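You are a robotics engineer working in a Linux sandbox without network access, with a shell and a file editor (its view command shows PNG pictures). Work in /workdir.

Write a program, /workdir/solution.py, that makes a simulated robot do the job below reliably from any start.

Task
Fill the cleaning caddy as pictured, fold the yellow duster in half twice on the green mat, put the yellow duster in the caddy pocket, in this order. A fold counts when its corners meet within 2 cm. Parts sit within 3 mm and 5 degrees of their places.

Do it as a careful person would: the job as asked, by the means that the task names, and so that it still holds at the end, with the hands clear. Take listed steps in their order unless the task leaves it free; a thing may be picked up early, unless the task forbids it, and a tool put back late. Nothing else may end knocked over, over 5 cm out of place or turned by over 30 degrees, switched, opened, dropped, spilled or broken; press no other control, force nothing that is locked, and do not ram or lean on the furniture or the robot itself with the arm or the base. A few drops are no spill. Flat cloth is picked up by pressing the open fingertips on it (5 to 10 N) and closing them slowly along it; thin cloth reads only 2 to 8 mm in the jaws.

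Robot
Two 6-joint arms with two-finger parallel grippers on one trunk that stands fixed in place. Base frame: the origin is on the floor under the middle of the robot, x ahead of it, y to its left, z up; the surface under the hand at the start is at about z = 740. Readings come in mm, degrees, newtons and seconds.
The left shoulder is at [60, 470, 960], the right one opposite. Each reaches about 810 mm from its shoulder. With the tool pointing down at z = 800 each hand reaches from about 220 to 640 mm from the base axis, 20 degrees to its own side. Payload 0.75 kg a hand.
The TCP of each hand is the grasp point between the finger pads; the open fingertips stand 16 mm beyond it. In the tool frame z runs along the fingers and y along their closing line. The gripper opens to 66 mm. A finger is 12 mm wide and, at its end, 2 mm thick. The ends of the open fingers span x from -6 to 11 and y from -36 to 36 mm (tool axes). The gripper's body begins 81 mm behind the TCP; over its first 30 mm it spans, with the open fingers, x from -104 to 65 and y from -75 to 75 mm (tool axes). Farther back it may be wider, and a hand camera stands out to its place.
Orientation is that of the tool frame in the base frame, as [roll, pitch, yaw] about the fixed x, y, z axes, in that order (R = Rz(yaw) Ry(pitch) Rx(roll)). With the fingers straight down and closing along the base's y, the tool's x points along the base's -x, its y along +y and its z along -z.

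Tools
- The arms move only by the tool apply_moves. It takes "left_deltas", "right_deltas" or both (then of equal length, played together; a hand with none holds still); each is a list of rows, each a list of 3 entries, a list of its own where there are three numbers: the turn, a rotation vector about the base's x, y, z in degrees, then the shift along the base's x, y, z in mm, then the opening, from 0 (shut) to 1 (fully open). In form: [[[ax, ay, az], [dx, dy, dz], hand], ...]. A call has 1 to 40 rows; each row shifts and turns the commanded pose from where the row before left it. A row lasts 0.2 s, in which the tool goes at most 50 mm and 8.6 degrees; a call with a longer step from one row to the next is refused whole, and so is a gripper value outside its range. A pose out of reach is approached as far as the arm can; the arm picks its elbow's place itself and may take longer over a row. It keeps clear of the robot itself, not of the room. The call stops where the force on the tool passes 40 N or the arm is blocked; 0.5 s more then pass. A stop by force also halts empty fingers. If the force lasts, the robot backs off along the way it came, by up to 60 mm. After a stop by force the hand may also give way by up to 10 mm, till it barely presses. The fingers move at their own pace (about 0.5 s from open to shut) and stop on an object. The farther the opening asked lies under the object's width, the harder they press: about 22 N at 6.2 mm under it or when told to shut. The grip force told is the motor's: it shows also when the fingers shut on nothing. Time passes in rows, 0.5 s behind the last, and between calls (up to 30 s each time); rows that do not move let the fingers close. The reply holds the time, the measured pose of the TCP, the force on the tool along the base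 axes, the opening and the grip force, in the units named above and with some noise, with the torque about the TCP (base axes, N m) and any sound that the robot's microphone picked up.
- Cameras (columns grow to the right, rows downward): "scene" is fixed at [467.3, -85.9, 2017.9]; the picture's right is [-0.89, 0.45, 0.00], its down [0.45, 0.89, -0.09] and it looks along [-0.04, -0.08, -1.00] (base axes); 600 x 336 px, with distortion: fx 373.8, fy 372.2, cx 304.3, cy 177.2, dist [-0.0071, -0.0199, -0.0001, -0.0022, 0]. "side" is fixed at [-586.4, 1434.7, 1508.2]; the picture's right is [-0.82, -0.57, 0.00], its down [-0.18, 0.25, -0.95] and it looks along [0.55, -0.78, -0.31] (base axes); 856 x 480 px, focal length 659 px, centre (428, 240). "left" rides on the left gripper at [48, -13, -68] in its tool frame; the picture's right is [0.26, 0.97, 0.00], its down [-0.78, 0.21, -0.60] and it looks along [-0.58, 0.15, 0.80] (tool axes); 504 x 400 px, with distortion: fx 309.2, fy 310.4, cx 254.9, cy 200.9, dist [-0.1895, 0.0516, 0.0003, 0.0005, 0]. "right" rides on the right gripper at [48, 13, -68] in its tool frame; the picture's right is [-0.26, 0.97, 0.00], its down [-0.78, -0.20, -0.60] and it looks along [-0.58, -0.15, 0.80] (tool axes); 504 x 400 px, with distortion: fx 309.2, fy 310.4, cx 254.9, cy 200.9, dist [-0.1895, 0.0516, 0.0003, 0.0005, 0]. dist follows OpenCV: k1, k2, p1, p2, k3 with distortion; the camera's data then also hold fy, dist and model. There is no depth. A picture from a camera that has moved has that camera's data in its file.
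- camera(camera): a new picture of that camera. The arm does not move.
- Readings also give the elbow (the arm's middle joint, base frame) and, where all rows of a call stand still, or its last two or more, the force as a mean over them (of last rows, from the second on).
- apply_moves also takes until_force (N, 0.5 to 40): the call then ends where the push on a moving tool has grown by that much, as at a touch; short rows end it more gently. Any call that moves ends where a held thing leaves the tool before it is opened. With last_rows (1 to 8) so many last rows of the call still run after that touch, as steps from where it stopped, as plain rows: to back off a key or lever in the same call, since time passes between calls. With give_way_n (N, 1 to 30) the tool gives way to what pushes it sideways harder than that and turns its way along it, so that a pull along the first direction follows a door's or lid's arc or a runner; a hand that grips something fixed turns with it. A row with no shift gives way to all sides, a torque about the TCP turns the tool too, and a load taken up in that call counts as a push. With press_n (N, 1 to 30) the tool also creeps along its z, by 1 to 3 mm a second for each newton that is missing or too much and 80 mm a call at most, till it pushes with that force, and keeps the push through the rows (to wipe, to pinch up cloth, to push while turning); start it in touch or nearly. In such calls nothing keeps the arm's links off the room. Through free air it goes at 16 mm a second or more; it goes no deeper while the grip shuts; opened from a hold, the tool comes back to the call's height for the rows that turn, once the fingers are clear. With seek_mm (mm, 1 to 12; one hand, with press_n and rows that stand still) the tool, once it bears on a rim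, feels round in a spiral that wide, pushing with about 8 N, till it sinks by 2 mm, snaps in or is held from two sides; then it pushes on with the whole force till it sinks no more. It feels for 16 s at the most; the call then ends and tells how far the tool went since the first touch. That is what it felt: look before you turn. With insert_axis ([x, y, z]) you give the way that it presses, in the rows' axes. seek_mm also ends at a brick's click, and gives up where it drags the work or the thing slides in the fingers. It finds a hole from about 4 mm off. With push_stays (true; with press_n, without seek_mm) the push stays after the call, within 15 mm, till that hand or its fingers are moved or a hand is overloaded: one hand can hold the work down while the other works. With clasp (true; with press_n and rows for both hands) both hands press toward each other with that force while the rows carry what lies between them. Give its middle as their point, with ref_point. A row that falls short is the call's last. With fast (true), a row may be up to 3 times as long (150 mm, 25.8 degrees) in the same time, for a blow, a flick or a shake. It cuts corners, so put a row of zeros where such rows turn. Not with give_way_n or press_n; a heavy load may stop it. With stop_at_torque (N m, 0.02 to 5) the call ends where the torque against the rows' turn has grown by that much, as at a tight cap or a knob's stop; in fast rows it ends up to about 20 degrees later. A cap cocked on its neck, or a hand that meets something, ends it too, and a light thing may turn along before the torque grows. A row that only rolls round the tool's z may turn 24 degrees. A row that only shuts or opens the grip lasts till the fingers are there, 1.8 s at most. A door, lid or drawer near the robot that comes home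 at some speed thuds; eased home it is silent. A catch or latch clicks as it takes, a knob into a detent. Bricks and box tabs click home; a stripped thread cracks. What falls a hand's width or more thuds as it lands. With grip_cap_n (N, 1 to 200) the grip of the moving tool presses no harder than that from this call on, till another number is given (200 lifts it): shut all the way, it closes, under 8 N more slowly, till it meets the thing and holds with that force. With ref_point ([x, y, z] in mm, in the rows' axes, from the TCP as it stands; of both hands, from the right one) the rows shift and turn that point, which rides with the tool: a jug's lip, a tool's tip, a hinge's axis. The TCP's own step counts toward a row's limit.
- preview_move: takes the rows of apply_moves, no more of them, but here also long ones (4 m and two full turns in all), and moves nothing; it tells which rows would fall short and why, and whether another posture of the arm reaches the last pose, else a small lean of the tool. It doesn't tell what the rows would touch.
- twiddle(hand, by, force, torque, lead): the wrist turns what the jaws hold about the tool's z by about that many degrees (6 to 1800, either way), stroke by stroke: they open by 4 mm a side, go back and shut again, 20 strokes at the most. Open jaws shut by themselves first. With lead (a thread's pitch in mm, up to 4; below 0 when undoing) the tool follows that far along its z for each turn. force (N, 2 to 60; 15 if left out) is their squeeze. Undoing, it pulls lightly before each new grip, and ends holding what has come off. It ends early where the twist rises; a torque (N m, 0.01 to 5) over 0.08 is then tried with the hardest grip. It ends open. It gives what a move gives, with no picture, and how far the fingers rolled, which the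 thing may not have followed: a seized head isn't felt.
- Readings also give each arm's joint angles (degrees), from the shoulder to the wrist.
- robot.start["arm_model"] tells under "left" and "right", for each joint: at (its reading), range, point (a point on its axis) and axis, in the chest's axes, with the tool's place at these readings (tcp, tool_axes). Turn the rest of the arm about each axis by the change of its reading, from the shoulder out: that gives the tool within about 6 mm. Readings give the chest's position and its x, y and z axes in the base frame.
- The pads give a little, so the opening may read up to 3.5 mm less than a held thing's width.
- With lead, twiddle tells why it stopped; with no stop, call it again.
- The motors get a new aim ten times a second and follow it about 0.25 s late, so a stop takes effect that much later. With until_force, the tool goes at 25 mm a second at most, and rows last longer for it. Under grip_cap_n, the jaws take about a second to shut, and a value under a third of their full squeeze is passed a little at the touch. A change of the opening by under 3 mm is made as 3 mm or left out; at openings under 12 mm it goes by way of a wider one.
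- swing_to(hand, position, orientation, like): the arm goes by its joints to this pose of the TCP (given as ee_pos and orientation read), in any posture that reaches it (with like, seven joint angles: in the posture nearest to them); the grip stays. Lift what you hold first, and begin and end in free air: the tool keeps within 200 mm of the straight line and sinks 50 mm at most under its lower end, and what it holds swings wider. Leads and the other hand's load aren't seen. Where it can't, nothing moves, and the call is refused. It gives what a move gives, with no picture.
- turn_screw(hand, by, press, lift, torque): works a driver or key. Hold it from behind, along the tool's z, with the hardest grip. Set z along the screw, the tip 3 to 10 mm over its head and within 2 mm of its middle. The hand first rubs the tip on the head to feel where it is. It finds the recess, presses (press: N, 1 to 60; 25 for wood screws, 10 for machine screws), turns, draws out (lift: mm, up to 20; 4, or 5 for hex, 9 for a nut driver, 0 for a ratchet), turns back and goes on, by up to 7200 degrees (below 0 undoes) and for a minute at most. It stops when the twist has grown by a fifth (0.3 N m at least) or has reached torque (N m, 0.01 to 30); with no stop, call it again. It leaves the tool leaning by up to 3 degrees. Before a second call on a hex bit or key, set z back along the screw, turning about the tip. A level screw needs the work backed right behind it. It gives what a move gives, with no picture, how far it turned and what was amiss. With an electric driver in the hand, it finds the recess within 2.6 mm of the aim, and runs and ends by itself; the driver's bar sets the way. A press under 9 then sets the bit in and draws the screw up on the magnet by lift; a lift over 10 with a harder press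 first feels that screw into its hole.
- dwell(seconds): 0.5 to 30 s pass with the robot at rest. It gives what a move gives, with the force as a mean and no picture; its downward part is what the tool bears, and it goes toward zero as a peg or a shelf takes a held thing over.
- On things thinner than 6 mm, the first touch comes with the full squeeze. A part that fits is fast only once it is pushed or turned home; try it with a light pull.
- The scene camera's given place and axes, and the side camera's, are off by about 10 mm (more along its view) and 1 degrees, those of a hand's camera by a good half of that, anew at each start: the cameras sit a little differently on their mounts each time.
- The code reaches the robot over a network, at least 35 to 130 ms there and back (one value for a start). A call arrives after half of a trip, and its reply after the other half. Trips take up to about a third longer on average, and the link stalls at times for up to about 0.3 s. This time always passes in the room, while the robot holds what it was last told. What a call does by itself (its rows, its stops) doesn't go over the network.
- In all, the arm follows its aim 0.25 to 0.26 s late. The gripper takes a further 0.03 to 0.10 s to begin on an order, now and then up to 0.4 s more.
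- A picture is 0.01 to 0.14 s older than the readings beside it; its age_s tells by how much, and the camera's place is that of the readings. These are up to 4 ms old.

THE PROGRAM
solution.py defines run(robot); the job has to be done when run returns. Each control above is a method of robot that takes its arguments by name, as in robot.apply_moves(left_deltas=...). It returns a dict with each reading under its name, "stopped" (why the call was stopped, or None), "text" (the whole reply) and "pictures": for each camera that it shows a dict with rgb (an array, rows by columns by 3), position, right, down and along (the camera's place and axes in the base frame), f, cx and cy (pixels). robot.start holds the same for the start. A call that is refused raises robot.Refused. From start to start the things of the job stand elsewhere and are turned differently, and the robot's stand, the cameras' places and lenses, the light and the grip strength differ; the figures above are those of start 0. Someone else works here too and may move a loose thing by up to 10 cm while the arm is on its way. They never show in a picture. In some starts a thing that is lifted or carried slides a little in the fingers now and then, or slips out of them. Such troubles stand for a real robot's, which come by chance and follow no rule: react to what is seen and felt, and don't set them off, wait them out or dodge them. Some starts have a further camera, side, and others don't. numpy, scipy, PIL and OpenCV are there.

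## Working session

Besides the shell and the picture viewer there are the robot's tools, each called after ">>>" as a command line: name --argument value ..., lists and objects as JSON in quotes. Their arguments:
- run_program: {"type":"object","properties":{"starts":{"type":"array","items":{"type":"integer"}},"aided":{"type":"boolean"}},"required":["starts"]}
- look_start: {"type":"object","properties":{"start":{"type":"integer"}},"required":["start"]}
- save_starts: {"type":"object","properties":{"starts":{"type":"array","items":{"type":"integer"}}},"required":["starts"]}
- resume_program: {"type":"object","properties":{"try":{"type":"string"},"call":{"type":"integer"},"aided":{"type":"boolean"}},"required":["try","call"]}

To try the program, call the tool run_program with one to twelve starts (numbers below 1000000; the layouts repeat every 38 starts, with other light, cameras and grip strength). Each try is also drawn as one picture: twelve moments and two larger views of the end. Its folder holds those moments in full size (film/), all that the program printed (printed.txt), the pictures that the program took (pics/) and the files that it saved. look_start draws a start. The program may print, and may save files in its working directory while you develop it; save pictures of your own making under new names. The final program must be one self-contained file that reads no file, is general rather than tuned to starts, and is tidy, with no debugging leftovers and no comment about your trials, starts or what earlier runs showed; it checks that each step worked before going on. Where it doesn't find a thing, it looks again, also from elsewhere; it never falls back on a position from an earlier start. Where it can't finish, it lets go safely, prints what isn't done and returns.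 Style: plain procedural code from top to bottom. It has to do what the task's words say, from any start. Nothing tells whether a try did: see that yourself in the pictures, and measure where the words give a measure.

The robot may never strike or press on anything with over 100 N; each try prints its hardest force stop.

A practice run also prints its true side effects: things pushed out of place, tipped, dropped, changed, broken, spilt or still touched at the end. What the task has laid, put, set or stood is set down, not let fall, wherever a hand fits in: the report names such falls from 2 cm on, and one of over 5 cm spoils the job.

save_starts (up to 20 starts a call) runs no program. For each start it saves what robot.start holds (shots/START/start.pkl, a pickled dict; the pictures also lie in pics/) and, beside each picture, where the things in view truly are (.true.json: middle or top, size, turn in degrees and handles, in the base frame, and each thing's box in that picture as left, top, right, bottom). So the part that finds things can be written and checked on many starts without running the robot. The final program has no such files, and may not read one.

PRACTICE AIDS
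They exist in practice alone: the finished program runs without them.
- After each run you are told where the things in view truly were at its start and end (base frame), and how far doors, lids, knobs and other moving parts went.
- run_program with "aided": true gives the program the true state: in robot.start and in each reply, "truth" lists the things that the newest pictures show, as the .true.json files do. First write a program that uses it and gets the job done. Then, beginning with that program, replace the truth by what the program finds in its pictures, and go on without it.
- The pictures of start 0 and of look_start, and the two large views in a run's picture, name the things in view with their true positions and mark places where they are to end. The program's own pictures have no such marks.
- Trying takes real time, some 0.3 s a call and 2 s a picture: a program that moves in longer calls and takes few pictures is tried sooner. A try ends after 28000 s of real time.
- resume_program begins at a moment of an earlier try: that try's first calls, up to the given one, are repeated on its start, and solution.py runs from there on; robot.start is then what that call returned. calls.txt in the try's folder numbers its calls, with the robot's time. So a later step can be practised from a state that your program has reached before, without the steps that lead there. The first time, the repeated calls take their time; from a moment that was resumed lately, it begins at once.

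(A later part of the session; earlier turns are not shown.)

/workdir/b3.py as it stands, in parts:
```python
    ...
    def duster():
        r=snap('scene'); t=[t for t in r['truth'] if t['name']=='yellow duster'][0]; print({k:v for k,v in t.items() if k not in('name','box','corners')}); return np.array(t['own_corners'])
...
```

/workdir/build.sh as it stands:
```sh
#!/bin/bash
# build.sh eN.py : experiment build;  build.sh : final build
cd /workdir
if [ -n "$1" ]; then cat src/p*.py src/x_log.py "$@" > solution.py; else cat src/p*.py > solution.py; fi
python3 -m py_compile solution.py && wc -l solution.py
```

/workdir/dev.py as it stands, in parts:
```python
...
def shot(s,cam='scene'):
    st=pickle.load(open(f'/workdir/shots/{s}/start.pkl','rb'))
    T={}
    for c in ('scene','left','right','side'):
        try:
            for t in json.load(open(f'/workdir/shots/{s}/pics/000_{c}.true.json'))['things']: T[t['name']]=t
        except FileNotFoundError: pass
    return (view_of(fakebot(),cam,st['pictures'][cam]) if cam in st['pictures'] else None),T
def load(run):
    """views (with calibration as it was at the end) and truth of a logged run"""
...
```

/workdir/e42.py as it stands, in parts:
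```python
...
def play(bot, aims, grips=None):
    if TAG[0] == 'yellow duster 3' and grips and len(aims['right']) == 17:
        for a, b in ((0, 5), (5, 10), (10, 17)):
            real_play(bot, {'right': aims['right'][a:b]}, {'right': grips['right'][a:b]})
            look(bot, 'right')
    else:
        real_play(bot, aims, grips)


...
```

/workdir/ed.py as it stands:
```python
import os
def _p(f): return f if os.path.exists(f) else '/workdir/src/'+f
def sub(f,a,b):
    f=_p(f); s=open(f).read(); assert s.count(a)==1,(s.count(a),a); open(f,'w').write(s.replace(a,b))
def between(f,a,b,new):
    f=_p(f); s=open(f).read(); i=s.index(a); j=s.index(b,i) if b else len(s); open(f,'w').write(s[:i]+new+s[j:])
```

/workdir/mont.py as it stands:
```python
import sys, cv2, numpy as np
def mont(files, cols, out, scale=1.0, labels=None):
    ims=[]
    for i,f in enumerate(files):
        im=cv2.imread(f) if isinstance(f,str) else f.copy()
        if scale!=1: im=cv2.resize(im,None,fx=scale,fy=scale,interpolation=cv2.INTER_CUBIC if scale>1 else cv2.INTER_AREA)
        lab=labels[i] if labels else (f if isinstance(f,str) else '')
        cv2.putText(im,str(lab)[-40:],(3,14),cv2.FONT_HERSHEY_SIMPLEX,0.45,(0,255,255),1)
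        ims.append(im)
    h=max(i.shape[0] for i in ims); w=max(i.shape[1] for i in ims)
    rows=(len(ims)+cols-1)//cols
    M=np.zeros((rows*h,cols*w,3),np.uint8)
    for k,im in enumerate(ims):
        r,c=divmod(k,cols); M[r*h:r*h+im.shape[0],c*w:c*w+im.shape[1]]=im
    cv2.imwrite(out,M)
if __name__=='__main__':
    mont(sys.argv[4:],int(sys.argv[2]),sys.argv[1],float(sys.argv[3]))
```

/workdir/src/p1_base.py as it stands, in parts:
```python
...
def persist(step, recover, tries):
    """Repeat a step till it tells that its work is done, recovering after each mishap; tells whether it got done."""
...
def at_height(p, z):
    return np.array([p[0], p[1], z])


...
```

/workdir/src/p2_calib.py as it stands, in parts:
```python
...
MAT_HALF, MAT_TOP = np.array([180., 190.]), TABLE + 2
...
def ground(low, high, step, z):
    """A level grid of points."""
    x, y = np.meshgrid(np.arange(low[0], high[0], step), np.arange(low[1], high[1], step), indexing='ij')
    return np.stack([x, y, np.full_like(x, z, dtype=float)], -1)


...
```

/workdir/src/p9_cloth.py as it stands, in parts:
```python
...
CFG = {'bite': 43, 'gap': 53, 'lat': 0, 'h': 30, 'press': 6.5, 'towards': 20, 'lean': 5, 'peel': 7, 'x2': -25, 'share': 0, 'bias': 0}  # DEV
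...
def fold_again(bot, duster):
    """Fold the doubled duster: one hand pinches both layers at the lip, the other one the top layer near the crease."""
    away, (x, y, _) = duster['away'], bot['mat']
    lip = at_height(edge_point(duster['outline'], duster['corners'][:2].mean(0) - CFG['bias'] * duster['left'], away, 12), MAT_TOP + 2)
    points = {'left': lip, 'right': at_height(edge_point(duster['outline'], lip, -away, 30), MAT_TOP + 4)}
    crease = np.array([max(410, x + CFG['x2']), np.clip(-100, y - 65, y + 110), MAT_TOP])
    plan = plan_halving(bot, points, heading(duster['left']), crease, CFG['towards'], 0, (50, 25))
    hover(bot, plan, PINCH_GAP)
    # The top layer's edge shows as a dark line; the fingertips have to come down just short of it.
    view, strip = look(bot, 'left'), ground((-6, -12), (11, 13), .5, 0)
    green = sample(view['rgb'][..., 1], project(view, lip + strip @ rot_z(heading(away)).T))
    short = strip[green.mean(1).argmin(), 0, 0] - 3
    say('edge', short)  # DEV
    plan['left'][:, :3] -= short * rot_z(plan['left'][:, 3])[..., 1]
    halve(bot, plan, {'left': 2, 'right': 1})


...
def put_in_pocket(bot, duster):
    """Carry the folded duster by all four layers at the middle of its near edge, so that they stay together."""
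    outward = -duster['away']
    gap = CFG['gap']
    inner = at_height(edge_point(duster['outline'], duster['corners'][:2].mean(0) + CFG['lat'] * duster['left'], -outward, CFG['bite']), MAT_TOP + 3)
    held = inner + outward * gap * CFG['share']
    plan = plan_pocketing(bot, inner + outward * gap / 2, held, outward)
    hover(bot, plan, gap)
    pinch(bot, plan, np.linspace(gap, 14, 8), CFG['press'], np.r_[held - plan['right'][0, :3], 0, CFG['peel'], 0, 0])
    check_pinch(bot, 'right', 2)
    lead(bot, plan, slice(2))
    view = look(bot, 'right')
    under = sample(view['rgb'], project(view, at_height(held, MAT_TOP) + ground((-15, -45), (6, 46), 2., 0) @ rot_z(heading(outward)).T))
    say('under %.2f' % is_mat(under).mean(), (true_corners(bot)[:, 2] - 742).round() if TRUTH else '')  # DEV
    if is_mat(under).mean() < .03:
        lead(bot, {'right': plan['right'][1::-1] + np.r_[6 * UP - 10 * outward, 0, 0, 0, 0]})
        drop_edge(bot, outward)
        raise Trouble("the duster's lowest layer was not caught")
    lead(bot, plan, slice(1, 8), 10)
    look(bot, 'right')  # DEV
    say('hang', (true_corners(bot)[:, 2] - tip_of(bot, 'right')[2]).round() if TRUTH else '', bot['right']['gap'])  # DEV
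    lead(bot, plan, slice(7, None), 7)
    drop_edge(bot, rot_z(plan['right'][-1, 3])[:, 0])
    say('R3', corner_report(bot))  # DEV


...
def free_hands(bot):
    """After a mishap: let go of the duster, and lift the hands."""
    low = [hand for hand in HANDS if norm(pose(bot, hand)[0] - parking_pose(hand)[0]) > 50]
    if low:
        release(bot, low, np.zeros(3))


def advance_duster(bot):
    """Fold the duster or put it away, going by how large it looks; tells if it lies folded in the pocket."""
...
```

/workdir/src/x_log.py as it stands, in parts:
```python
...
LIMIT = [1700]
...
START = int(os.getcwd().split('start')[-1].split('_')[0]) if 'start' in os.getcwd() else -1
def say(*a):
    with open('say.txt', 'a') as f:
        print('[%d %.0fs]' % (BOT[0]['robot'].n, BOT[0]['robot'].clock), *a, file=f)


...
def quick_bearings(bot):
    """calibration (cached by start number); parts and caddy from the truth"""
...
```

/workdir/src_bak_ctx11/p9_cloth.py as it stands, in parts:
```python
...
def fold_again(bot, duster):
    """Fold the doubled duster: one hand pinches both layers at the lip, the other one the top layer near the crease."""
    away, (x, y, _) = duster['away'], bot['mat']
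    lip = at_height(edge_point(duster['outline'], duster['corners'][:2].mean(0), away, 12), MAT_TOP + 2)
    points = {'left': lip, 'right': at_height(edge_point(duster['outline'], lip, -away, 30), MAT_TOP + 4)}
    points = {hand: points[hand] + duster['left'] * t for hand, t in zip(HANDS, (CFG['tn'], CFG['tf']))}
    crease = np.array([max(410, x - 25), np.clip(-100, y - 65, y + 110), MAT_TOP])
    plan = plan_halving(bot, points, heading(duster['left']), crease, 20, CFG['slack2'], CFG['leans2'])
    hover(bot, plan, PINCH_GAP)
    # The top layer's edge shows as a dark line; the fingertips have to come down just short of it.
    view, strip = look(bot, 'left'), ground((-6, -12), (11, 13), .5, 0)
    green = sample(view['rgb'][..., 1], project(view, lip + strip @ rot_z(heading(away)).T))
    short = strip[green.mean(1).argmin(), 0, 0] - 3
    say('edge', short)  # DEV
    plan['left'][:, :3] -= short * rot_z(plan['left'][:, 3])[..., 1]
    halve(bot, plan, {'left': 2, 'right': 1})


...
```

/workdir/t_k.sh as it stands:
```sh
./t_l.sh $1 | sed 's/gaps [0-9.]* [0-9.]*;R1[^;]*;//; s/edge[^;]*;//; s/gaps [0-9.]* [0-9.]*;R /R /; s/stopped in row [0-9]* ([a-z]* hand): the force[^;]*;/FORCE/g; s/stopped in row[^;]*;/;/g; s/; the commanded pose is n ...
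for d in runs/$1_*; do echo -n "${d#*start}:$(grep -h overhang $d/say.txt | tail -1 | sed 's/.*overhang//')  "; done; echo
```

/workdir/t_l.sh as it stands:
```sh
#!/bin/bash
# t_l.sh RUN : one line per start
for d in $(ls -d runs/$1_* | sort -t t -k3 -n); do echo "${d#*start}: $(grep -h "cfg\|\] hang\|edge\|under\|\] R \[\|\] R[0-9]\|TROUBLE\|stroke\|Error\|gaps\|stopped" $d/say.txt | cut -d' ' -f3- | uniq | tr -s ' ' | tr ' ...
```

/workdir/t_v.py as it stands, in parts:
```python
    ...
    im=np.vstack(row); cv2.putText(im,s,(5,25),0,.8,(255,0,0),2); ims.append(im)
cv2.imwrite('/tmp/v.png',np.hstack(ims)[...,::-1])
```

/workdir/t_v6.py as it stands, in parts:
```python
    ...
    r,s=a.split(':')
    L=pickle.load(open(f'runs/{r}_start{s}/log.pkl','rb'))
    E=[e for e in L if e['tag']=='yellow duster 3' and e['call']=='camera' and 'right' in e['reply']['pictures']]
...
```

>>> run_program --starts '[168,155,162,154,170,175,2,1,9,19,22,7]' --aided true

```text
start 168: the program ran to its end; ended at 152 s after 49 calls; force stops 0; side effects: none; picture: runs/061_start168/film.png
truly, at the start (base frame, mm): cleaning caddy middle [643.0, -500.0, 753.0], turned 93.0 degrees; contact spray can middle [596.0, 102.0, 792.0], turned -62.0 degrees; key polish bottle middle [652.0, 298.0, 788.0], turned 128.0 degrees; swab tube middle [688.0, 204.0, 782.0], turned -22.0 degrees; key brush middle [485.0, 140.0, 786.0], turned -177.0 degrees; head cleaner bottle middle [680.0, 138.0, 775.0], turned 133.0 degrees; fader grease pot middle [395.0, 326.0, 763.0], turned 31.0 degrees; dust blower middle [574.0, 210.0, 794.0], turned -172.0 degrees; cleaning cassette box middle [422.0, 219.0, 773.0], turned -88.0 degrees; screen wipes pack middle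 [417.0, 117.0, 770.0], turned 65.0 degrees; yellow duster middle [511.0, -136.0, 743.0], its own corners [[354.0, -2.0, 743.0], [376.0, -282.0, 744.0], [659.0, -265.0, 743.0], [637.0, 15.0, 743.0]], 100% lying open; green mat top [510.0, -135.0, 742.0], turned -90.0 degrees; caddy pocket top [716.0, -496.0, 746.0], turned 93.0 degrees; yellow patch plug middle [393.0, 584.0, 745.0], turned -177.0 degrees; yellow patch plug middle [437.0, 584.0, 745.0], turned -176.0 degrees; modular synth middle [540.0, 755.0, 772.0], turned -90.0 degrees
truly, at the end (base frame, mm): cleaning caddy middle [643.0, -500.0, 753.0], turned 93.0 degrees; contact spray can middle [596.0, 102.0, 792.0], turned -62.0 degrees; key polish bottle middle [652.0, 298.0, 788.0], turned 128.0 degrees; swab tube middle [688.0, 204.0, 782.0], turned -22.0 degrees; key brush middle [485.0, 140.0, 786.0], turned -177.0 degrees; head cleaner bottle middle [680.0, 138.0, 775.0], turned 133.0 degrees; fader grease pot middle [395.0, 326.0, 763.0], turned 31.0 degrees; dust blower middle [574.0, 210.0, 794.0], turned -172.0 degrees; cleaning cassette box middle [422.0, 219.0, 773.0], turned -88.0 degrees; screen wipes pack middle [417.0, 117.0, 770.0], turned 65.0 degrees; yellow duster middle [442.0, -134.0, 748.0], its own corners [[359.0, -86.0, 743.0], [359.0, -100.0, 749.0], [352.0, -103.0, 745.0], [354.0, -111.0, 743.0]], 27% lying open; green mat top [510.0, -135.0, 742.0], turned -90.0 degrees; caddy pocket top [716.0, -496.0, 746.0], turned 93.0 degrees; yellow patch plug middle [393.0, 584.0, 745.0], turned -177.0 degrees; yellow patch plug middle [437.0, 584.0, 745.0], turned -176.0 degrees; yellow patch lead middle [415.0, 487.0, 742.0]
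Mishap: the duster's lowest layer was not caught

start 155: the program ran to its end; ended at 169 s after 56 calls; force stops 0; side effects: none; picture: runs/061_start155/film.png
truly, at the start (base frame, mm): cleaning caddy middle [472.0, -455.0, 753.0], turned 103.0 degrees; contact spray can middle [559.0, 207.0, 792.0], turned -19.0 degrees; key polish bottle middle [347.0, 202.0, 788.0], turned 78.0 degrees; swab tube middle [651.0, 319.0, 782.0], turned 174.0 degrees; key brush middle [601.0, 141.0, 786.0], turned 38.0 degrees; head cleaner bottle middle [280.0, 218.0, 775.0], turned 117.0 degrees; fader grease pot middle [336.0, 336.0, 763.0], turned -179.0 degrees; dust blower middle [642.0, 230.0, 794.0], turned -72.0 degrees; cleaning cassette box middle [528.0, 308.0, 773.0], turned -57.0 degrees; screen wipes pack middle [411.0, 190.0, 770.0], turned -113.0 degrees; yellow duster middle [470.0, -66.0, 743.0], its own corners [[320.0, 75.0, 743.0], [328.0, -206.0, 744.0], [612.0, -202.0, 743.0], [603.0, 79.0, 743.0]], 100% lying open; green mat top [460.0, -85.0, 742.0], turned -90.0 degrees; caddy pocket top [543.0, -438.0, 746.0], turned 103.0 degrees; caddy leaflet middle [738.0, -78.0, 873.0], turned -91.0 degrees
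truly, at the end (base frame, mm): cleaning caddy middle [472.0, -455.0, 753.0], turned 103.0 degrees; contact spray can middle [559.0, 207.0, 792.0], turned -19.0 degrees; key polish bottle middle [347.0, 202.0, 788.0], turned 78.0 degrees; swab tube middle [651.0, 319.0, 782.0], turned 174.0 degrees; key brush middle [601.0, 141.0, 786.0], turned 38.0 degrees; head cleaner bottle middle [280.0, 218.0, 775.0], turned 117.0 degrees; fader grease pot middle [336.0, 336.0, 763.0], turned -179.0 degrees; dust blower middle [642.0, 230.0, 794.0], turned -72.0 degrees; cleaning cassette box middle [528.0, 308.0, 773.0], turned -57.0 degrees; screen wipes pack middle [411.0, 190.0, 770.0], turned -113.0 degrees; yellow duster middle [551.0, -437.0, 753.0], its own corners [[481.0, -380.0, 747.0], [475.0, -387.0, 754.0], [470.0, -385.0, 750.0], [474.0, -384.0, 748.0]], 26% lying open; green mat top [460.0, -85.0, 742.0], turned -90.0 degrees; caddy pocket top [543.0, -438.0, 746.0], turned 103.0 degrees; yellow patch plug middle [343.0, 634.0, 745.0], turned -177.0 degrees; yellow patch plug middle [387.0, 634.0, 745.0], turned -176.0 degrees; yellow patch lead middle [365.0, 537.0, 742.0]

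start 162: the program ran to its end; ended at 173 s after 55 calls; force stops 0; side effects: none; picture: runs/061_start162/film.png
truly, at the start (base frame, mm): cleaning caddy middle [443.0, -311.0, 753.0], turned -96.0 degrees; contact spray can middle [368.0, 250.0, 792.0], turned 6.0 degrees; key polish bottle middle [639.0, 492.0, 788.0], turned -37.0 degrees; swab tube middle [292.0, 253.0, 782.0], turned 145.0 degrees; key brush middle [758.0, 355.0, 786.0], turned -107.0 degrees; head cleaner bottle middle [435.0, 260.0, 775.0], turned 7.0 degrees; fader grease pot middle [651.0, 317.0, 763.0], turned -16.0 degrees; dust blower middle [539.0, 456.0, 794.0], turned 82.0 degrees; cleaning cassette box middle [513.0, 307.0, 773.0], turned -86.0 degrees; screen wipes pack middle [394.0, 375.0, 770.0], turned -65.0 degrees; yellow duster middle [479.0, 5.0, 743.0], its own corners [[324.0, 141.0, 743.0], [342.0, -139.0, 744.0], [625.0, -126.0, 743.0], [607.0, 154.0, 743.0]], 100% lying open; green mat top [460.0, 15.0, 742.0], turned -90.0 degrees; caddy pocket top [370.0, -304.0, 746.0], turned -96.0 degrees; yellow patch plug middle [343.0, 734.0, 745.0], turned -177.0 degrees; yellow patch plug middle [387.0, 734.0, 745.0], turned -176.0 degrees; yellow patch lead middle [365.0, 637.0, 742.0]
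truly, at the end (base frame, mm): cleaning caddy middle [443.0, -311.0, 753.0], turned -96.0 degrees; contact spray can middle [368.0, 250.0, 792.0], turned 6.0 degrees; key polish bottle middle [639.0, 492.0, 788.0], turned -37.0 degrees; swab tube middle [292.0, 253.0, 782.0], turned 145.0 degrees; key brush middle [758.0, 355.0, 786.0], turned -107.0 degrees; head cleaner bottle middle [435.0, 260.0, 775.0], turned 7.0 degrees; fader grease pot middle [651.0, 317.0, 763.0], turned -16.0 degrees; dust blower middle [539.0, 456.0, 794.0], turned 82.0 degrees; cleaning cassette box middle [513.0, 307.0, 773.0], turned -86.0 degrees; screen wipes pack middle [394.0, 375.0, 770.0], turned -65.0 degrees; yellow duster middle [381.0, -298.0, 752.0], its own corners [[328.0, -224.0, 747.0], [320.0, -234.0, 754.0], [317.0, -224.0, 750.0], [321.0, -228.0, 748.0]], 27% lying open; green mat top [460.0, 15.0, 742.0], turned -90.0 degrees; caddy pocket top [370.0, -304.0, 746.0], turned -96.0 degrees; yellow patch lead middle [365.0, 637.0, 742.0]; yellow patch plug middle [343.0, 734.0, 745.0], turned -177.0 degrees; yellow patch plug middle [387.0, 734.0, 745.0], turned -176.0 degrees

start 154: the program ran to its end; ended at 169 s after 54 calls; force stops 0; side effects: none; picture: runs/061_start154/film.png
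truly, at the start (base frame, mm): cleaning caddy middle [475.0, -413.0, 753.0], turned 97.0 degrees; contact spray can middle [777.0, 230.0, 792.0], turned 134.0 degrees; key polish bottle middle [531.0, 404.0, 788.0], turned -45.0 degrees; swab tube middle [747.0, 389.0, 782.0], turned 0.0 degrees; key brush middle [536.0, 268.0, 786.0], turned 174.0 degrees; head cleaner bottle middle [594.0, 229.0, 775.0], turned -6.0 degrees; fader grease pot middle [611.0, 324.0, 763.0], turned 71.0 degrees; dust blower middle [357.0, 399.0, 794.0], turned 70.0 degrees; cleaning cassette box middle [460.0, 236.0, 773.0], turned -110.0 degrees; screen wipes pack middle [439.0, 324.0, 770.0], turned 158.0 degrees; yellow duster middle [511.0, -36.0, 743.0], its own corners [[354.0, 98.0, 743.0], [376.0, -182.0, 744.0], [659.0, -165.0, 743.0], [637.0, 115.0, 743.0]], 100% lying open; green mat top [510.0, -35.0, 742.0], turned -90.0 degrees; caddy pocket top [548.0, -404.0, 746.0], turned 97.0 degrees; yellow patch plug middle [393.0, 684.0, 745.0], turned -177.0 degrees; yellow patch plug middle [437.0, 684.0, 745.0], turned -176.0 degrees; yellow patch lead middle [415.0, 587.0, 742.0]
truly, at the end (base frame, mm): cleaning caddy middle [475.0, -413.0, 753.0], turned 97.0 degrees; contact spray can middle [777.0, 230.0, 792.0], turned 134.0 degrees; key polish bottle middle [531.0, 404.0, 788.0], turned -45.0 degrees; swab tube middle [747.0, 389.0, 782.0], turned 0.0 degrees; key brush middle [536.0, 268.0, 786.0], turned 174.0 degrees; head cleaner bottle middle [594.0, 229.0, 775.0], turned -6.0 degrees; fader grease pot middle [611.0, 324.0, 763.0], turned 71.0 degrees; dust blower middle [357.0, 399.0, 794.0], turned 70.0 degrees; cleaning cassette box middle [460.0, 236.0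, 773.0], turned -110.0 degrees; screen wipes pack middle [439.0, 324.0, 770.0], turned 158.0 degrees; yellow duster middle [552.0, -407.0, 753.0], its own corners [[490.0, -349.0, 747.0], [485.0, -344.0, 753.0], [481.0, -341.0, 750.0], [483.0, -345.0, 748.0]], 26% lying open; green mat top [510.0, -35.0, 742.0], turned -90.0 degrees; caddy pocket top [548.0, -404.0, 746.0], turned 97.0 degrees; yellow patch plug middle [393.0, 684.0, 745.0], turned -177.0 degrees; yellow patch lead middle [415.0, 587.0, 742.0]; yellow patch plug middle [437.0, 684.0, 745.0], turned -176.0 degrees

start 170: the program ran to its end; ended at 159 s after 49 calls; force stops 0; side effects: none; picture: runs/061_start170/film.png
truly, at the start (base frame, mm): cleaning caddy middle [494.0, -403.0, 754.0], turned -173.0 degrees; contact spray can middle [699.0, 207.0, 792.0], turned -84.0 degrees; key polish bottle middle [694.0, 271.0, 788.0], turned -34.0 degrees; swab tube middle [631.0, 362.0, 782.0], turned -159.0 degrees; key brush middle [514.0, 349.0, 786.0], turned -107.0 degrees; head cleaner bottle middle [459.0, 350.0, 775.0], turned -42.0 degrees; fader grease pot middle [371.0, 222.0, 763.0], turned 136.0 degrees; dust blower middle [486.0, 217.0, 794.0], turned -28.0 degrees; cleaning cassette box middle [312.0, 327.0, 773.0], turned -48.0 degrees; screen wipes pack middle [600.0, 292.0, 770.0], turned 99.0 degrees; yellow duster middle [461.0, -36.0, 743.0], its own corners [[304.0, 98.0, 743.0], [326.0, -182.0, 744.0], [609.0, -165.0, 743.0], [587.0, 115.0, 743.0]], 100% lying open; green mat top [460.0, -35.0, 742.0], turned -90.0 degrees; caddy pocket top [485.0, -330.0, 747.0], turned -173.0 degrees; caddy leaflet middle [745.0, -44.0, 873.0], turned -91.0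 degrees; orange patch lead middle [455.0, 512.0, 742.0]; purple patch lead middle [545.0, 512.0, 742.0]
truly, at the end (base frame, mm): cleaning caddy middle [494.0, -403.0, 754.0], turned -173.0 degrees; contact spray can middle [699.0, 207.0, 792.0], turned -84.0 degrees; key polish bottle middle [694.0, 271.0, 788.0], turned -34.0 degrees; swab tube middle [631.0, 362.0, 782.0], turned -159.0 degrees; key brush middle [514.0, 349.0, 786.0], turned -107.0 degrees; head cleaner bottle middle [459.0, 350.0, 775.0], turned -42.0 degrees; fader grease pot middle [371.0, 222.0, 763.0], turned 136.0 degrees; dust blower middle [486.0, 217.0, 794.0], turned -28.0 degrees; cleaning cassette box middle [312.0, 327.0, 773.0], turned -48.0 degrees; screen wipes pack middle [600.0, 292.0, 770.0], turned 99.0 degrees; yellow duster middle [494.0, -340.0, 761.0], its own corners [[463.0, -309.0, 756.0], [430.0, -284.0, 749.0], [433.0, -270.0, 749.0], [447.0, -269.0, 749.0]], 24% lying open; green mat top [460.0, -35.0, 742.0], turned -90.0 degrees; caddy pocket top [485.0, -330.0, 747.0], turned -173.0 degrees; yellow patch plug middle [343.0, 684.0, 745.0], turned -177.0 degrees; yellow patch lead middle [365.0, 587.0, 742.0]; yellow patch plug middle [387.0, 684.0, 745.0], turned -176.0 degrees

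start 175: the program ran to its end; ended at 169 s after 53 calls; force stops 0; side effects: none; picture: runs/061_start175/film.png
truly, at the start (base frame, mm): cleaning caddy middle [445.0, -397.0, 753.0], turned -88.0 degrees; contact spray can middle [428.0, 225.0, 792.0], turned -55.0 degrees; key polish bottle middle [324.0, 210.0, 788.0], turned 58.0 degrees; swab tube middle [487.0, 259.0, 782.0], turned 95.0 degrees; key brush middle [703.0, 208.0, 786.0], turned 179.0 degrees; head cleaner bottle middle [582.0, 425.0, 775.0], turned -60.0 degrees; fader grease pot middle [584.0, 343.0, 763.0], turned -160.0 degrees; dust blower middle [583.0, 219.0, 794.0], turned -102.0 degrees; cleaning cassette box middle [376.0, 317.0, 773.0], turned -55.0 degrees; screen wipes pack middle [254.0, 311.0, 770.0], turned -109.0 degrees; yellow duster middle [406.0, -12.0, 743.0], its own corners [[254.0, 127.0, 743.0], [266.0, -154.0, 744.0], [550.0, -146.0, 743.0], [537.0, 135.0, 743.0]], 100% lying open; green mat top [410.0, -35.0, 742.0], turned -90.0 degrees; caddy pocket top [371.0, -400.0, 746.0], turned -88.0 degrees; caddy leaflet middle [694.0, -47.0, 873.0], turned -91.0 degrees; orange patch lead middle [405.0, 512.0, 742.0]
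truly, at the end (base frame, mm): cleaning caddy middle [445.0, -397.0, 753.0], turned -88.0 degrees; contact spray can middle [428.0, 225.0, 792.0], turned -55.0 degrees; key polish bottle middle [324.0, 210.0, 788.0], turned 58.0 degrees; swab tube middle [487.0, 259.0, 782.0], turned 95.0 degrees; key brush middle [703.0, 208.0, 786.0], turned 179.0 degrees; head cleaner bottle middle [582.0, 425.0, 775.0], turned -60.0 degrees; fader grease pot middle [584.0, 343.0, 763.0], turned -160.0 degrees; dust blower middle [583.0, 219.0, 794.0], turned -102.0 degrees; cleaning cassette box middle [376.0, 317.0, 773.0], turned -55.0 degrees; screen wipes pack middle [254.0, 311.0, 770.0], turned -109.0 degrees; yellow duster middle [390.0, -407.0, 757.0], its own corners [[329.0, -350.0, 747.0], [320.0, -343.0, 749.0], [331.0, -339.0, 747.0], [354.0, -340.0, 747.0]], 25% lying open; green mat top [410.0, -35.0, 742.0], turned -90.0 degrees; caddy pocket top [371.0, -400.0, 746.0], turned -88.0 degrees; yellow patch lead middle [315.0, 587.0, 742.0]; orange patch plug middle [383.0, 609.0, 745.0], turned -177.0 degrees; orange patch lead middle [405.0, 512.0, 742.0]

start 2: the program ran to its end; ended at 173 s after 52 calls; force stops 0; side effects: none; picture: runs/061_start2/film.png
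truly, at the start (base frame, mm): cleaning caddy middle [476.0, -413.0, 753.0], turned 97.0 degrees; contact spray can middle [777.0, 230.0, 792.0], turned 134.0 degrees; key polish bottle middle [531.0, 404.0, 788.0], turned -45.0 degrees; swab tube middle [747.0, 389.0, 782.0], turned 0.0 degrees; key brush middle [536.0, 268.0, 786.0], turned 174.0 degrees; head cleaner bottle middle [593.0, 230.0, 775.0], turned -6.0 degrees; fader grease pot middle [611.0, 324.0, 763.0], turned 71.0 degrees; dust blower middle [357.0, 399.0, 794.0], turned 70.0 degrees; cleaning cassette box middle [460.0, 236.0, 773.0], turned -110.0 degrees; screen wipes pack middle [439.0, 324.0, 770.0], turned 158.0 degrees; yellow duster middle [511.0, -36.0, 743.0], its own corners [[354.0, 98.0, 743.0], [376.0, -182.0, 744.0], [659.0, -165.0, 743.0], [637.0, 115.0, 743.0]], 100% lying open; green mat top [510.0, -35.0, 742.0], turned -90.0 degrees; caddy pocket top [548.0, -403.0, 746.0], turned 97.0 degrees; yellow patch plug middle [393.0, 684.0, 745.0], turned -177.0 degrees; yellow patch plug middle [437.0, 684.0, 745.0], turned -176.0 degrees; yellow patch lead middle [415.0, 587.0, 742.0]
truly, at the end (base frame, mm): cleaning caddy middle [476.0, -413.0, 753.0], turned 97.0 degrees; contact spray can middle [777.0, 230.0, 792.0], turned 134.0 degrees; key polish bottle middle [531.0, 404.0, 788.0], turned -45.0 degrees; swab tube middle [747.0, 389.0, 782.0], turned 0.0 degrees; key brush middle [536.0, 268.0, 786.0], turned 174.0 degrees; head cleaner bottle middle [593.0, 230.0, 775.0], turned -6.0 degrees; fader grease pot middle [611.0, 324.0, 763.0], turned 71.0 degrees; dust blower middle [357.0, 399.0, 794.0], turned 70.0 degrees; cleaning cassette box middle [460.0, 236.0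, 773.0], turned -110.0 degrees; screen wipes pack middle [439.0, 324.0, 770.0], turned 158.0 degrees; yellow duster middle [561.0, -415.0, 755.0], its own corners [[490.0, -366.0, 747.0], [498.0, -358.0, 757.0], [507.0, -346.0, 747.0], [490.0, -376.0, 754.0]], 26% lying open; green mat top [510.0, -35.0, 742.0], turned -90.0 degrees; caddy pocket top [548.0, -403.0, 746.0], turned 97.0 degrees; yellow patch plug middle [393.0, 684.0, 745.0], turned -177.0 degrees; yellow patch lead middle [415.0, 587.0, 742.0]; yellow patch plug middle [437.0, 684.0, 745.0], turned -176.0 degrees

start 1: the program ran to its end; ended at 170 s after 55 calls; force stops 0; side effects: none; picture: runs/061_start1/film.png
truly, at the start (base frame, mm): cleaning caddy middle [454.0, -427.0, 753.0], turned 91.0 degrees; contact spray can middle [535.0, 214.0, 792.0], turned -46.0 degrees; key polish bottle middle [466.0, 107.0, 788.0], turned 100.0 degrees; swab tube middle [693.0, 181.0, 782.0], turned 66.0 degrees; key brush middle [515.0, 309.0, 786.0], turned 68.0 degrees; head cleaner bottle middle [622.0, 248.0, 775.0], turned 74.0 degrees; fader grease pot middle [319.0, 132.0, 763.0], turned -145.0 degrees; dust blower middle [622.0, 160.0, 794.0], turned 43.0 degrees; cleaning cassette box middle [337.0, 254.0, 773.0], turned -65.0 degrees; screen wipes pack middle [390.0, 117.0, 770.0], turned 102.0 degrees; yellow duster middle [461.0, -136.0, 743.0], its own corners [[304.0, -2.0, 743.0], [326.0, -282.0, 744.0], [609.0, -265.0, 743.0], [587.0, 15.0, 743.0]], 100% lying open; green mat top [460.0, -135.0, 742.0], turned -90.0 degrees; caddy pocket top [527.0, -427.0, 746.0], turned 91.0 degrees; yellow patch plug middle [387.0, 584.0, 745.0], turned -176.0 degrees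; yellow patch plug middle [343.0, 584.0, 745.0], turned -177.0 degrees; modular synth middle [490.0, 755.0, 772.0], turned -90.0 degrees
truly, at the end (base frame, mm): cleaning caddy middle [454.0, -427.0, 753.0], turned 91.0 degrees; contact spray can middle [535.0, 214.0, 792.0], turned -46.0 degrees; key polish bottle middle [466.0, 107.0, 788.0], turned 100.0 degrees; swab tube middle [693.0, 181.0, 782.0], turned 66.0 degrees; key brush middle [515.0, 309.0, 786.0], turned 68.0 degrees; head cleaner bottle middle [622.0, 248.0, 775.0], turned 74.0 degrees; fader grease pot middle [319.0, 132.0, 763.0], turned -145.0 degrees; dust blower middle [622.0, 160.0, 794.0], turned 43.0 degrees; cleaning cassette box middle [337.0, 254.0, 773.0], turned -65.0 degrees; screen wipes pack middle [390.0, 117.0, 770.0], turned 102.0 degrees; yellow duster middle [529.0, -421.0, 752.0], its own corners [[471.0, -358.0, 747.0], [456.0, -366.0, 753.0], [455.0, -358.0, 748.0], [457.0, -363.0, 747.0]], 25% lying open; green mat top [460.0, -135.0, 742.0], turned -90.0 degrees; caddy pocket top [527.0, -427.0, 746.0], turned 91.0 degrees; yellow patch plug middle [343.0, 584.0, 745.0], turned -177.0 degrees; yellow patch plug middle [387.0, 584.0, 745.0], turned -176.0 degrees; yellow patch lead middle [365.0, 487.0, 742.0]

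start 9: the program ran to its end; ended at 159 s after 54 calls; force stops 0; side effects: none; picture: runs/061_start9/film.png
truly, at the start (base frame, mm): cleaning caddy middle [548.0, -442.0, 753.0], turned 100.0 degrees; contact spray can middle [321.0, 179.0, 792.0], turned 97.0 degrees; key polish bottle middle [556.0, 334.0, 788.0], turned 69.0 degrees; swab tube middle [721.0, 346.0, 782.0], turned -73.0 degrees; key brush middle [720.0, 283.0, 786.0], turned -155.0 degrees; head cleaner bottle middle [601.0, 258.0, 775.0], turned 149.0 degrees; fader grease pot middle [306.0, 303.0, 763.0], turned 7.0 degrees; dust blower middle [519.0, 171.0, 794.0], turned -111.0 degrees; cleaning cassette box middle [453.0, 266.0, 773.0], turned -44.0 degrees; screen wipes pack middle [298.0, 122.0, 771.0], turned -138.0 degrees; yellow duster middle [438.0, -76.0, 743.0], its own corners [[281.0, 58.0, 743.0], [303.0, -223.0, 744.0], [587.0, -204.0, 743.0], [564.0, 76.0, 743.0]], 100% lying open; green mat top [460.0, -85.0, 742.0], turned -90.0 degrees; caddy pocket top [621.0, -429.0, 746.0], turned 100.0 degrees; yellow patch plug middle [343.0, 634.0, 745.0], turned -177.0 degrees; yellow patch plug middle [387.0, 634.0, 745.0], turned -176.0 degrees; modular synth middle [490.0, 805.0, 772.0], turned -90.0 degrees
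truly, at the end (base frame, mm): cleaning caddy middle [548.0, -442.0, 753.0], turned 100.0 degrees; contact spray can middle [321.0, 179.0, 792.0], turned 97.0 degrees; key polish bottle middle [556.0, 334.0, 788.0], turned 69.0 degrees; swab tube middle [721.0, 346.0, 782.0], turned -73.0 degrees; key brush middle [720.0, 283.0, 786.0], turned -155.0 degrees; head cleaner bottle middle [601.0, 258.0, 775.0], turned 149.0 degrees; fader grease pot middle [306.0, 303.0, 763.0], turned 7.0 degrees; dust blower middle [519.0, 171.0, 794.0], turned -111.0 degrees; cleaning cassette box middle [453.0, 266.0, 773.0], turned -44.0 degrees; screen wipes pack middle [298.0, 122.0, 771.0], turned -138.0 degrees; yellow duster middle [390.0, -129.0, 749.0], its own corners [[305.0, -82.0, 743.0], [310.0, -108.0, 754.0], [301.0, -117.0, 743.0], [303.0, -111.0, 743.0]], 26% lying open; green mat top [460.0, -85.0, 742.0], turned -90.0 degrees; caddy pocket top [621.0, -429.0, 746.0], turned 100.0 degrees; yellow patch plug middle [343.0, 634.0, 745.0], turned -177.0 degrees; yellow patch plug middle [387.0, 634.0, 745.0], turned -176.0 degrees; yellow patch lead middle [365.0, 537.0, 742.0]
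Mishap: the duster's lowest layer was not caught

start 19: the program ran to its end; ended at 177 s after 60 calls; force stops 0; side effects: none; picture: runs/061_start19/film.png
truly, at the start (base frame, mm): cleaning caddy middle [528.0, -528.0, 753.0], turned -82.0 degrees; contact spray can middle [281.0, 149.0, 792.0], turned 72.0 degrees; key polish bottle middle [514.0, 255.0, 788.0], turned 165.0 degrees; swab tube middle [446.0, 125.0, 782.0], turned 69.0 degrees; key brush middle [517.0, 108.0, 786.0], turned 135.0 degrees; head cleaner bottle middle [569.0, 129.0, 775.0], turned 9.0 degrees; fader grease pot middle [626.0, 246.0, 763.0], turned -4.0 degrees; dust blower middle [378.0, 120.0, 794.0], turned -99.0 degrees; cleaning cassette box middle [456.0, 211.0, 773.0], turned -86.0 degrees; screen wipes pack middle [404.0, 190.0, 770.0], turned -125.0 degrees; yellow duster middle [454.0, -145.0, 743.0], its own corners [[304.0, -3.0, 743.0], [311.0, -284.0, 744.0], [595.0, -282.0, 743.0], [588.0, -1.0, 743.0]], 100% lying open; green mat top [460.0, -135.0, 742.0], turned -90.0 degrees; caddy pocket top [455.0, -538.0, 746.0], turned -82.0 degrees; yellow patch plug middle [387.0, 584.0, 745.0], turned -176.0 degrees; yellow patch plug middle [343.0, 584.0, 745.0], turned -177.0 degrees; modular synth middle [490.0, 755.0, 772.0], turned -90.0 degrees
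truly, at the end (base frame, mm): cleaning caddy middle [528.0, -528.0, 753.0], turned -82.0 degrees; contact spray can middle [281.0, 149.0, 792.0], turned 72.0 degrees; key polish bottle middle [514.0, 255.0, 788.0], turned 165.0 degrees; swab tube middle [446.0, 125.0, 782.0], turned 69.0 degrees; key brush middle [517.0, 108.0, 786.0], turned 135.0 degrees; head cleaner bottle middle [569.0, 129.0, 775.0], turned 9.0 degrees; fader grease pot middle [626.0, 246.0, 763.0], turned -4.0 degrees; dust blower middle [378.0, 120.0, 794.0], turned -99.0 degrees; cleaning cassette box middle [456.0, 211.0, 773.0], turned -86.0 degrees; screen wipes pack middle [404.0, 190.0, 770.0], turned -125.0 degrees; yellow duster middle [461.0, -536.0, 752.0], its own corners [[396.0, -476.0, 747.0], [385.0, -484.0, 753.0], [382.0, -480.0, 750.0], [387.0, -479.0, 749.0]], 27% lying open; green mat top [460.0, -135.0, 742.0], turned -90.0 degrees; caddy pocket top [455.0, -538.0, 746.0], turned -82.0 degrees; yellow patch plug middle [343.0, 584.0, 745.0], turned -177.0 degrees; yellow patch plug middle [387.0, 584.0, 745.0], turned -176.0 degrees; yellow patch lead middle [365.0, 487.0, 742.0]

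start 22: the program ran to its end; ended at 172 s after 54 calls; force stops 0; side effects: none; picture: runs/061_start22/film.png
truly, at the start (base frame, mm): cleaning caddy middle [495.0, -355.0, 753.0], turned -76.0 degrees; contact spray can middle [596.0, 337.0, 792.0], turned 48.0 degrees; key polish bottle middle [492.0, 408.0, 788.0], turned -14.0 degrees; swab tube middle [599.0, 433.0, 782.0], turned 35.0 degrees; key brush middle [703.0, 279.0, 786.0], turned 42.0 degrees; head cleaner bottle middle [428.0, 326.0, 775.0], turned -176.0 degrees; fader grease pot middle [308.0, 259.0, 763.0], turned -23.0 degrees; dust blower middle [685.0, 468.0, 794.0], turned 156.0 degrees; cleaning cassette box middle [297.0, 394.0, 773.0], turned -74.0 degrees; screen wipes pack middle [517.0, 243.0, 770.0], turned -168.0 degrees; yellow duster middle [448.0, 44.0, 743.0], its own corners [[297.0, 185.0, 743.0], [307.0, -96.0, 744.0], [590.0, -92.0, 743.0], [581.0, 189.0, 743.0]], 100% lying open; green mat top [460.0, 15.0, 742.0], turned -90.0 degrees; caddy pocket top [423.0, -374.0, 746.0], turned -76.0 degrees; yellow patch plug middle [343.0, 734.0, 745.0], turned -177.0 degrees; yellow patch plug middle [387.0, 734.0, 745.0], turned -176.0 degrees; yellow patch lead middle [365.0, 637.0, 742.0]
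truly, at the end (base frame, mm): cleaning caddy middle [495.0, -355.0, 753.0], turned -76.0 degrees; contact spray can middle [596.0, 337.0, 792.0], turned 48.0 degrees; key polish bottle middle [492.0, 408.0, 788.0], turned -14.0 degrees; swab tube middle [599.0, 433.0, 782.0], turned 35.0 degrees; key brush middle [703.0, 279.0, 786.0], turned 42.0 degrees; head cleaner bottle middle [428.0, 326.0, 775.0], turned -176.0 degrees; fader grease pot middle [308.0, 259.0, 763.0], turned -23.0 degrees; dust blower middle [685.0, 468.0, 794.0], turned 156.0 degrees; cleaning cassette box middle [297.0, 394.0, 773.0], turned -74.0 degrees; screen wipes pack middle [517.0, 243.0, 770.0], turned -168.0 degrees; yellow duster middle [438.0, -364.0, 752.0], its own corners [[367.0, -311.0, 747.0], [359.0, -320.0, 754.0], [354.0, -315.0, 749.0], [361.0, -318.0, 748.0]], 27% lying open; green mat top [460.0, 15.0, 742.0], turned -90.0 degrees; caddy pocket top [423.0, -374.0, 746.0], turned -76.0 degrees; yellow patch lead middle [365.0, 637.0, 742.0]; yellow patch plug middle [343.0, 734.0, 745.0], turned -177.0 degrees; yellow patch plug middle [387.0, 734.0, 745.0], turned -176.0 degrees

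start 7: the program ran to its end; ended at 172 s after 59 calls; force stops 0; side effects: none; picture: runs/061_start7/film.png
truly, at the start (base frame, mm): cleaning caddy middle [473.0, -357.0, 753.0], turned -84.0 degrees; contact spray can middle [543.0, 362.0, 792.0], turned 81.0 degrees; key polish bottle middle [475.0, 301.0, 788.0], turned -53.0 degrees; swab tube middle [368.0, 369.0, 782.0], turned -47.0 degrees; key brush middle [684.0, 293.0, 786.0], turned 179.0 degrees; head cleaner bottle middle [593.0, 316.0, 775.0], turned 91.0 degrees; fader grease pot middle [294.0, 228.0, 763.0], turned -141.0 degrees; dust blower middle [317.0, 438.0, 794.0], turned -31.0 degrees; cleaning cassette box middle [452.0, 413.0, 773.0], turned -81.0 degrees; screen wipes pack middle [392.0, 285.0, 770.0], turned 8.0 degrees; yellow duster middle [481.0, 5.0, 743.0], its own corners [[325.0, 140.0, 743.0], [345.0, -140.0, 744.0], [628.0, -125.0, 743.0], [608.0, 155.0, 743.0]], 100% lying open; green mat top [460.0, 15.0, 742.0], turned -90.0 degrees; caddy pocket top [400.0, -365.0, 746.0], turned -84.0 degrees
truly, at the end (base frame, mm): cleaning caddy middle [473.0, -357.0, 753.0], turned -84.0 degrees; contact spray can middle [543.0, 362.0, 792.0], turned 81.0 degrees; key polish bottle middle [475.0, 301.0, 788.0], turned -53.0 degrees; swab tube middle [368.0, 369.0, 782.0], turned -47.0 degrees; key brush middle [684.0, 293.0, 786.0], turned 179.0 degrees; head cleaner bottle middle [593.0, 316.0, 775.0], turned 91.0 degrees; fader grease pot middle [294.0, 228.0, 763.0], turned -141.0 degrees; dust blower middle [317.0, 438.0, 794.0], turned -31.0 degrees; cleaning cassette box middle [452.0, 413.0, 773.0], turned -81.0 degrees; screen wipes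 pack middle [392.0, 285.0, 770.0], turned 8.0 degrees; yellow duster middle [412.0, -365.0, 752.0], its own corners [[347.0, -305.0, 747.0], [338.0, -309.0, 753.0], [335.0, -306.0, 749.0], [338.0, -313.0, 747.0]], 27% lying open; green mat top [460.0, 15.0, 742.0], turned -90.0 degrees; caddy pocket top [400.0, -365.0, 746.0], turned -84.0 degrees; yellow patch lead middle [365.0, 637.0, 742.0]; yellow patch plug middle [343.0, 734.0, 745.0], turned -177.0 degrees; yellow patch plug middle [387.0, 734.0, 745.0], turned -176.0 degrees
```

```bash
cd /workdir; ./t_k.sh 061; cat > t_v7.py <<'EOF'
from dev import *
rows=[]
for a in sys.argv[1:]:
    r,s=a.split(':')
    L=pickle.load(open(f'runs/{r}_start{s}/log.pkl','rb'))
    E=[e for e in L if e['tag']=='yellow duster 3' and e['call']=='camera' and 'right' in e['reply']['pictures']]
    ims=[e['reply']['pictures']['right']['rgb'][30:290,60:440].copy() for e in E[:4]]
    cv2.putText(ims[0],a,(5,25),0,.8,(255,0,0),2); rows.append(np.hstack(ims))
cv2.imwrite('/tmp/v.png',np.vstack(rows)[...,::-1])
EOF
python3 t_v7.py 061:9 061:168 061:155 061:175
```

```text
2: cfg 0;R [ 6 10 5] [ -1 -3 -13] z749 max 15;pinch stopped ;gaps 4.4;under 0.32 [52. 76. 56. 53.];hang [-16. 4. -12. -15.] 4.2;R3 [ 1 -19 -9] [-10 18 7] z757 max 35;
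9: cfg 0;R [ 9 11 5] [-3 -3 -7] z750 max 12;pinch stopped ;gaps 3.5;under 0.00 [ 1. 102. 98. 59.];TROUBLE the duster's lowest layer was not caught;
22: cfg 0;R [3 9 2] [-3 -1 -3] z749 max 9;gaps 5.0;under 0.19 [71. 83. 77. 75.];hang [-5. 12. 3. 5.] 4.5;R3 [ 7 14 10] [-5 -1 -7] z754 max 14;
162: cfg 0;R [4 9 4] [-3 2 -4] z749 max 10;gaps 4.8;under 0.39 [ 78. 101. 83. 81.];hang [10. 22. 15. 12.] 4.6;R3 [ 7 11 7] [ -5 -1 -11] z754 max 15;
168: cfg 0;R [ 8 13 8] [-6 -3 -6] z749 max 13;gaps 7.6;under 0.00 [ 1. 92. 69. 59.];TROUBLE the duster's lowest layer was not caught;
170: cfg 0;R [ 9 9 13] [ -4 0 -15] z749 max 21;gaps 4.2;under 0.18 [ 72. 103. 78. 79.];hang [-15. 12. 1. -8.] 4.1;R3 [18 32 34] [39 37 23] z756 max 50;
1: cfg 1;R [ 4 6 -1] [-2 3 1] z749 max 9;pinch stopped ;gaps 6.7;under 0.22 [ 62. 103. 71. 67.];hang [ 2. 35. 4. -1.] 4.2;R3 [14 16 16] [-4 1 -7] z753 max 18;
7: cfg 1;R [10 14 8] [-4 -3 -7] z750 max 14;pinch stopped ;gaps 8.6;under 0.25 [59. 93. 77. 70.];hang [-6. 21. 6. 4.] 8.4;R3 [10 12 9] [-7 0 -3] z753 max 12;
19: cfg 1;R [ 8 12 5] [-4 -2 -5] z749 max 13;pinch stopped ;gaps 4.2;under 0.06 [ 73. 116. 107. 99.];hang [ 9. 44. 36. 26.] 3.8;R3 [ 9 14 12] [-2 -2 -6] z753 max 15;
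154: cfg 1;R [ 8 10 5] [-3 3 0] z749 max 10;gaps 6.6;under 0.09 [83. 96. 95. 92.];hang [ 8. 22. 22. 19.] 6.4;R3 [7 9 5] [4 8 5] z753 max 12;
155: cfg 1;R [ 8 11 4] [-8 -7 -7] z749 max 13;gaps 10.6;under 0.08 [ 84. 100. 96. 92.];hang [12. 35. 30. 23.] 10.2;R3 [ 8 12 7] [-3 -3 -6] z754 max 12;
175: cfg 1;R [4 9 1] [-3 -2 -2] z749 max 10;gaps 8.2;under 0.21 [ 79. 100. 96. 85.];hang [-135. 27. 16. 4.] 7.9;R3 [-24 -1 9] [12 11 6] z749 max 34;
1: 292  154: 276  155: 320  162: 222  168: 368  170: 197  175: 260  19: 404  2: 280  22: 276  7: 275  9: 323  
```

View /tmp/v.png

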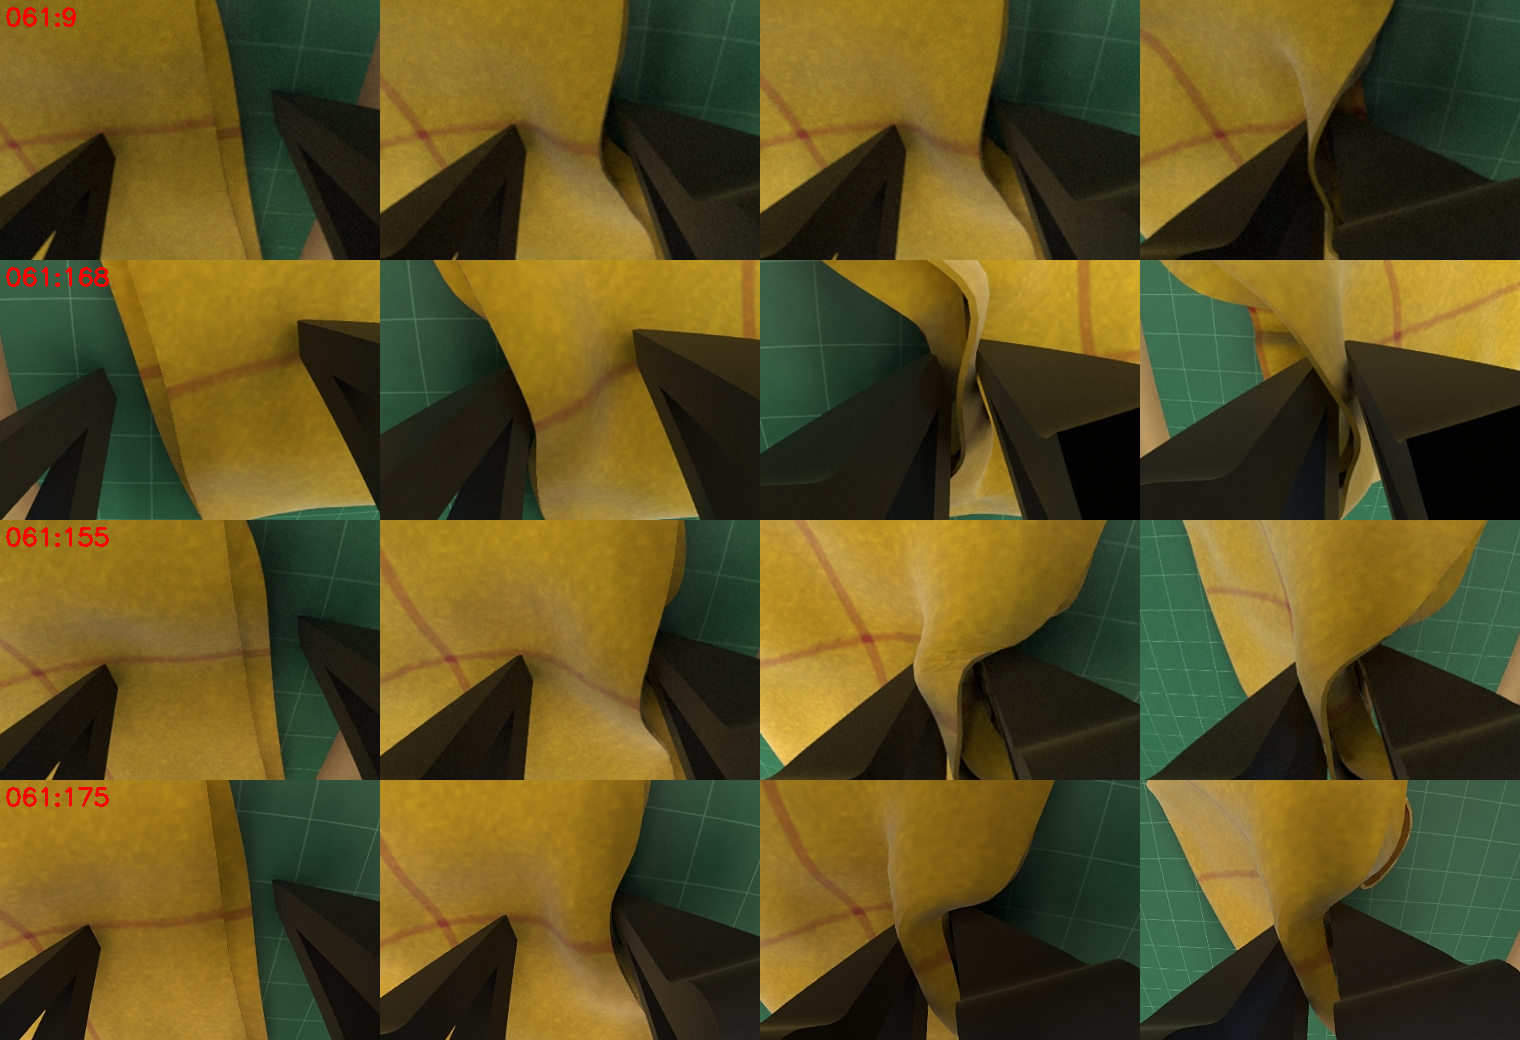

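```bash
cd /workdir && PYTHONPATH=. python3 - <<'EOF'
from ed import *
f='src/p9_cloth.py'
sub(f,"duster['corners'][:2].mean(0) - CFG['bias'] * duster['left'], away, 12)","duster['corners'][:2].mean(0), away, 12)")
sub(f,"at_height(held, MAT_TOP) + ground((-15, -45), (6, 46), 2., 0)","at_height(held, MAT_TOP) + ground((-15, -45), (CFG['bite'] - 37, 46), 2., 0)")
EOF
cat > e43.py <<'EOF'


def experiment(bot):
    LIMIT[0] = 400
    k = STARTS.index(START) % 2
    CFG.update(press=5)
    CFG.update([dict(bite=58, gap=66, lean=3.8), dict(bite=52, gap=60, lean=4.2)][k])
    quick_bearings(bot)
    say('cfg', k)
    persist(lambda: advance_duster(bot), lambda: free_hands(bot), 5)


STARTS = [168, 0, 162, 3, 170, 5, 175, 2, 9, 11, 22, 16]
EOF
./build.sh e43.py; ls -d runs/*_start{0,3,5,11,16} | tr '\n' ' '
```

```text
2239 solution.py
runs/003_start0 runs/004_start0 runs/008_start0 runs/008_start3 runs/009_start0 runs/009_start3 runs/010_start3 runs/011_start0 runs/011_start3 runs/034_start0 runs/034_start11 runs/034_start16 runs/034_start5 runs/036_start0 runs/036_start16 runs/037_start0 runs/037_start16 runs/038_start0 runs/038_start16 runs/039_start0 runs/039_start16 runs/040_start0 runs/040_start16 runs/041_start0 runs/041_start16 runs/042_start0 runs/042_start16 runs/043_start0 runs/043_start16 runs/044_start0 runs/044_start16 runs/045_start0 runs/045_start16 runs/047_start0 runs/048_start0 runs/049_start0 runs/050_start0 runs/051_start0 runs/052_start0 runs/053_start0 runs/056_start0 runs/056_start3 runs/057_start3 
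```

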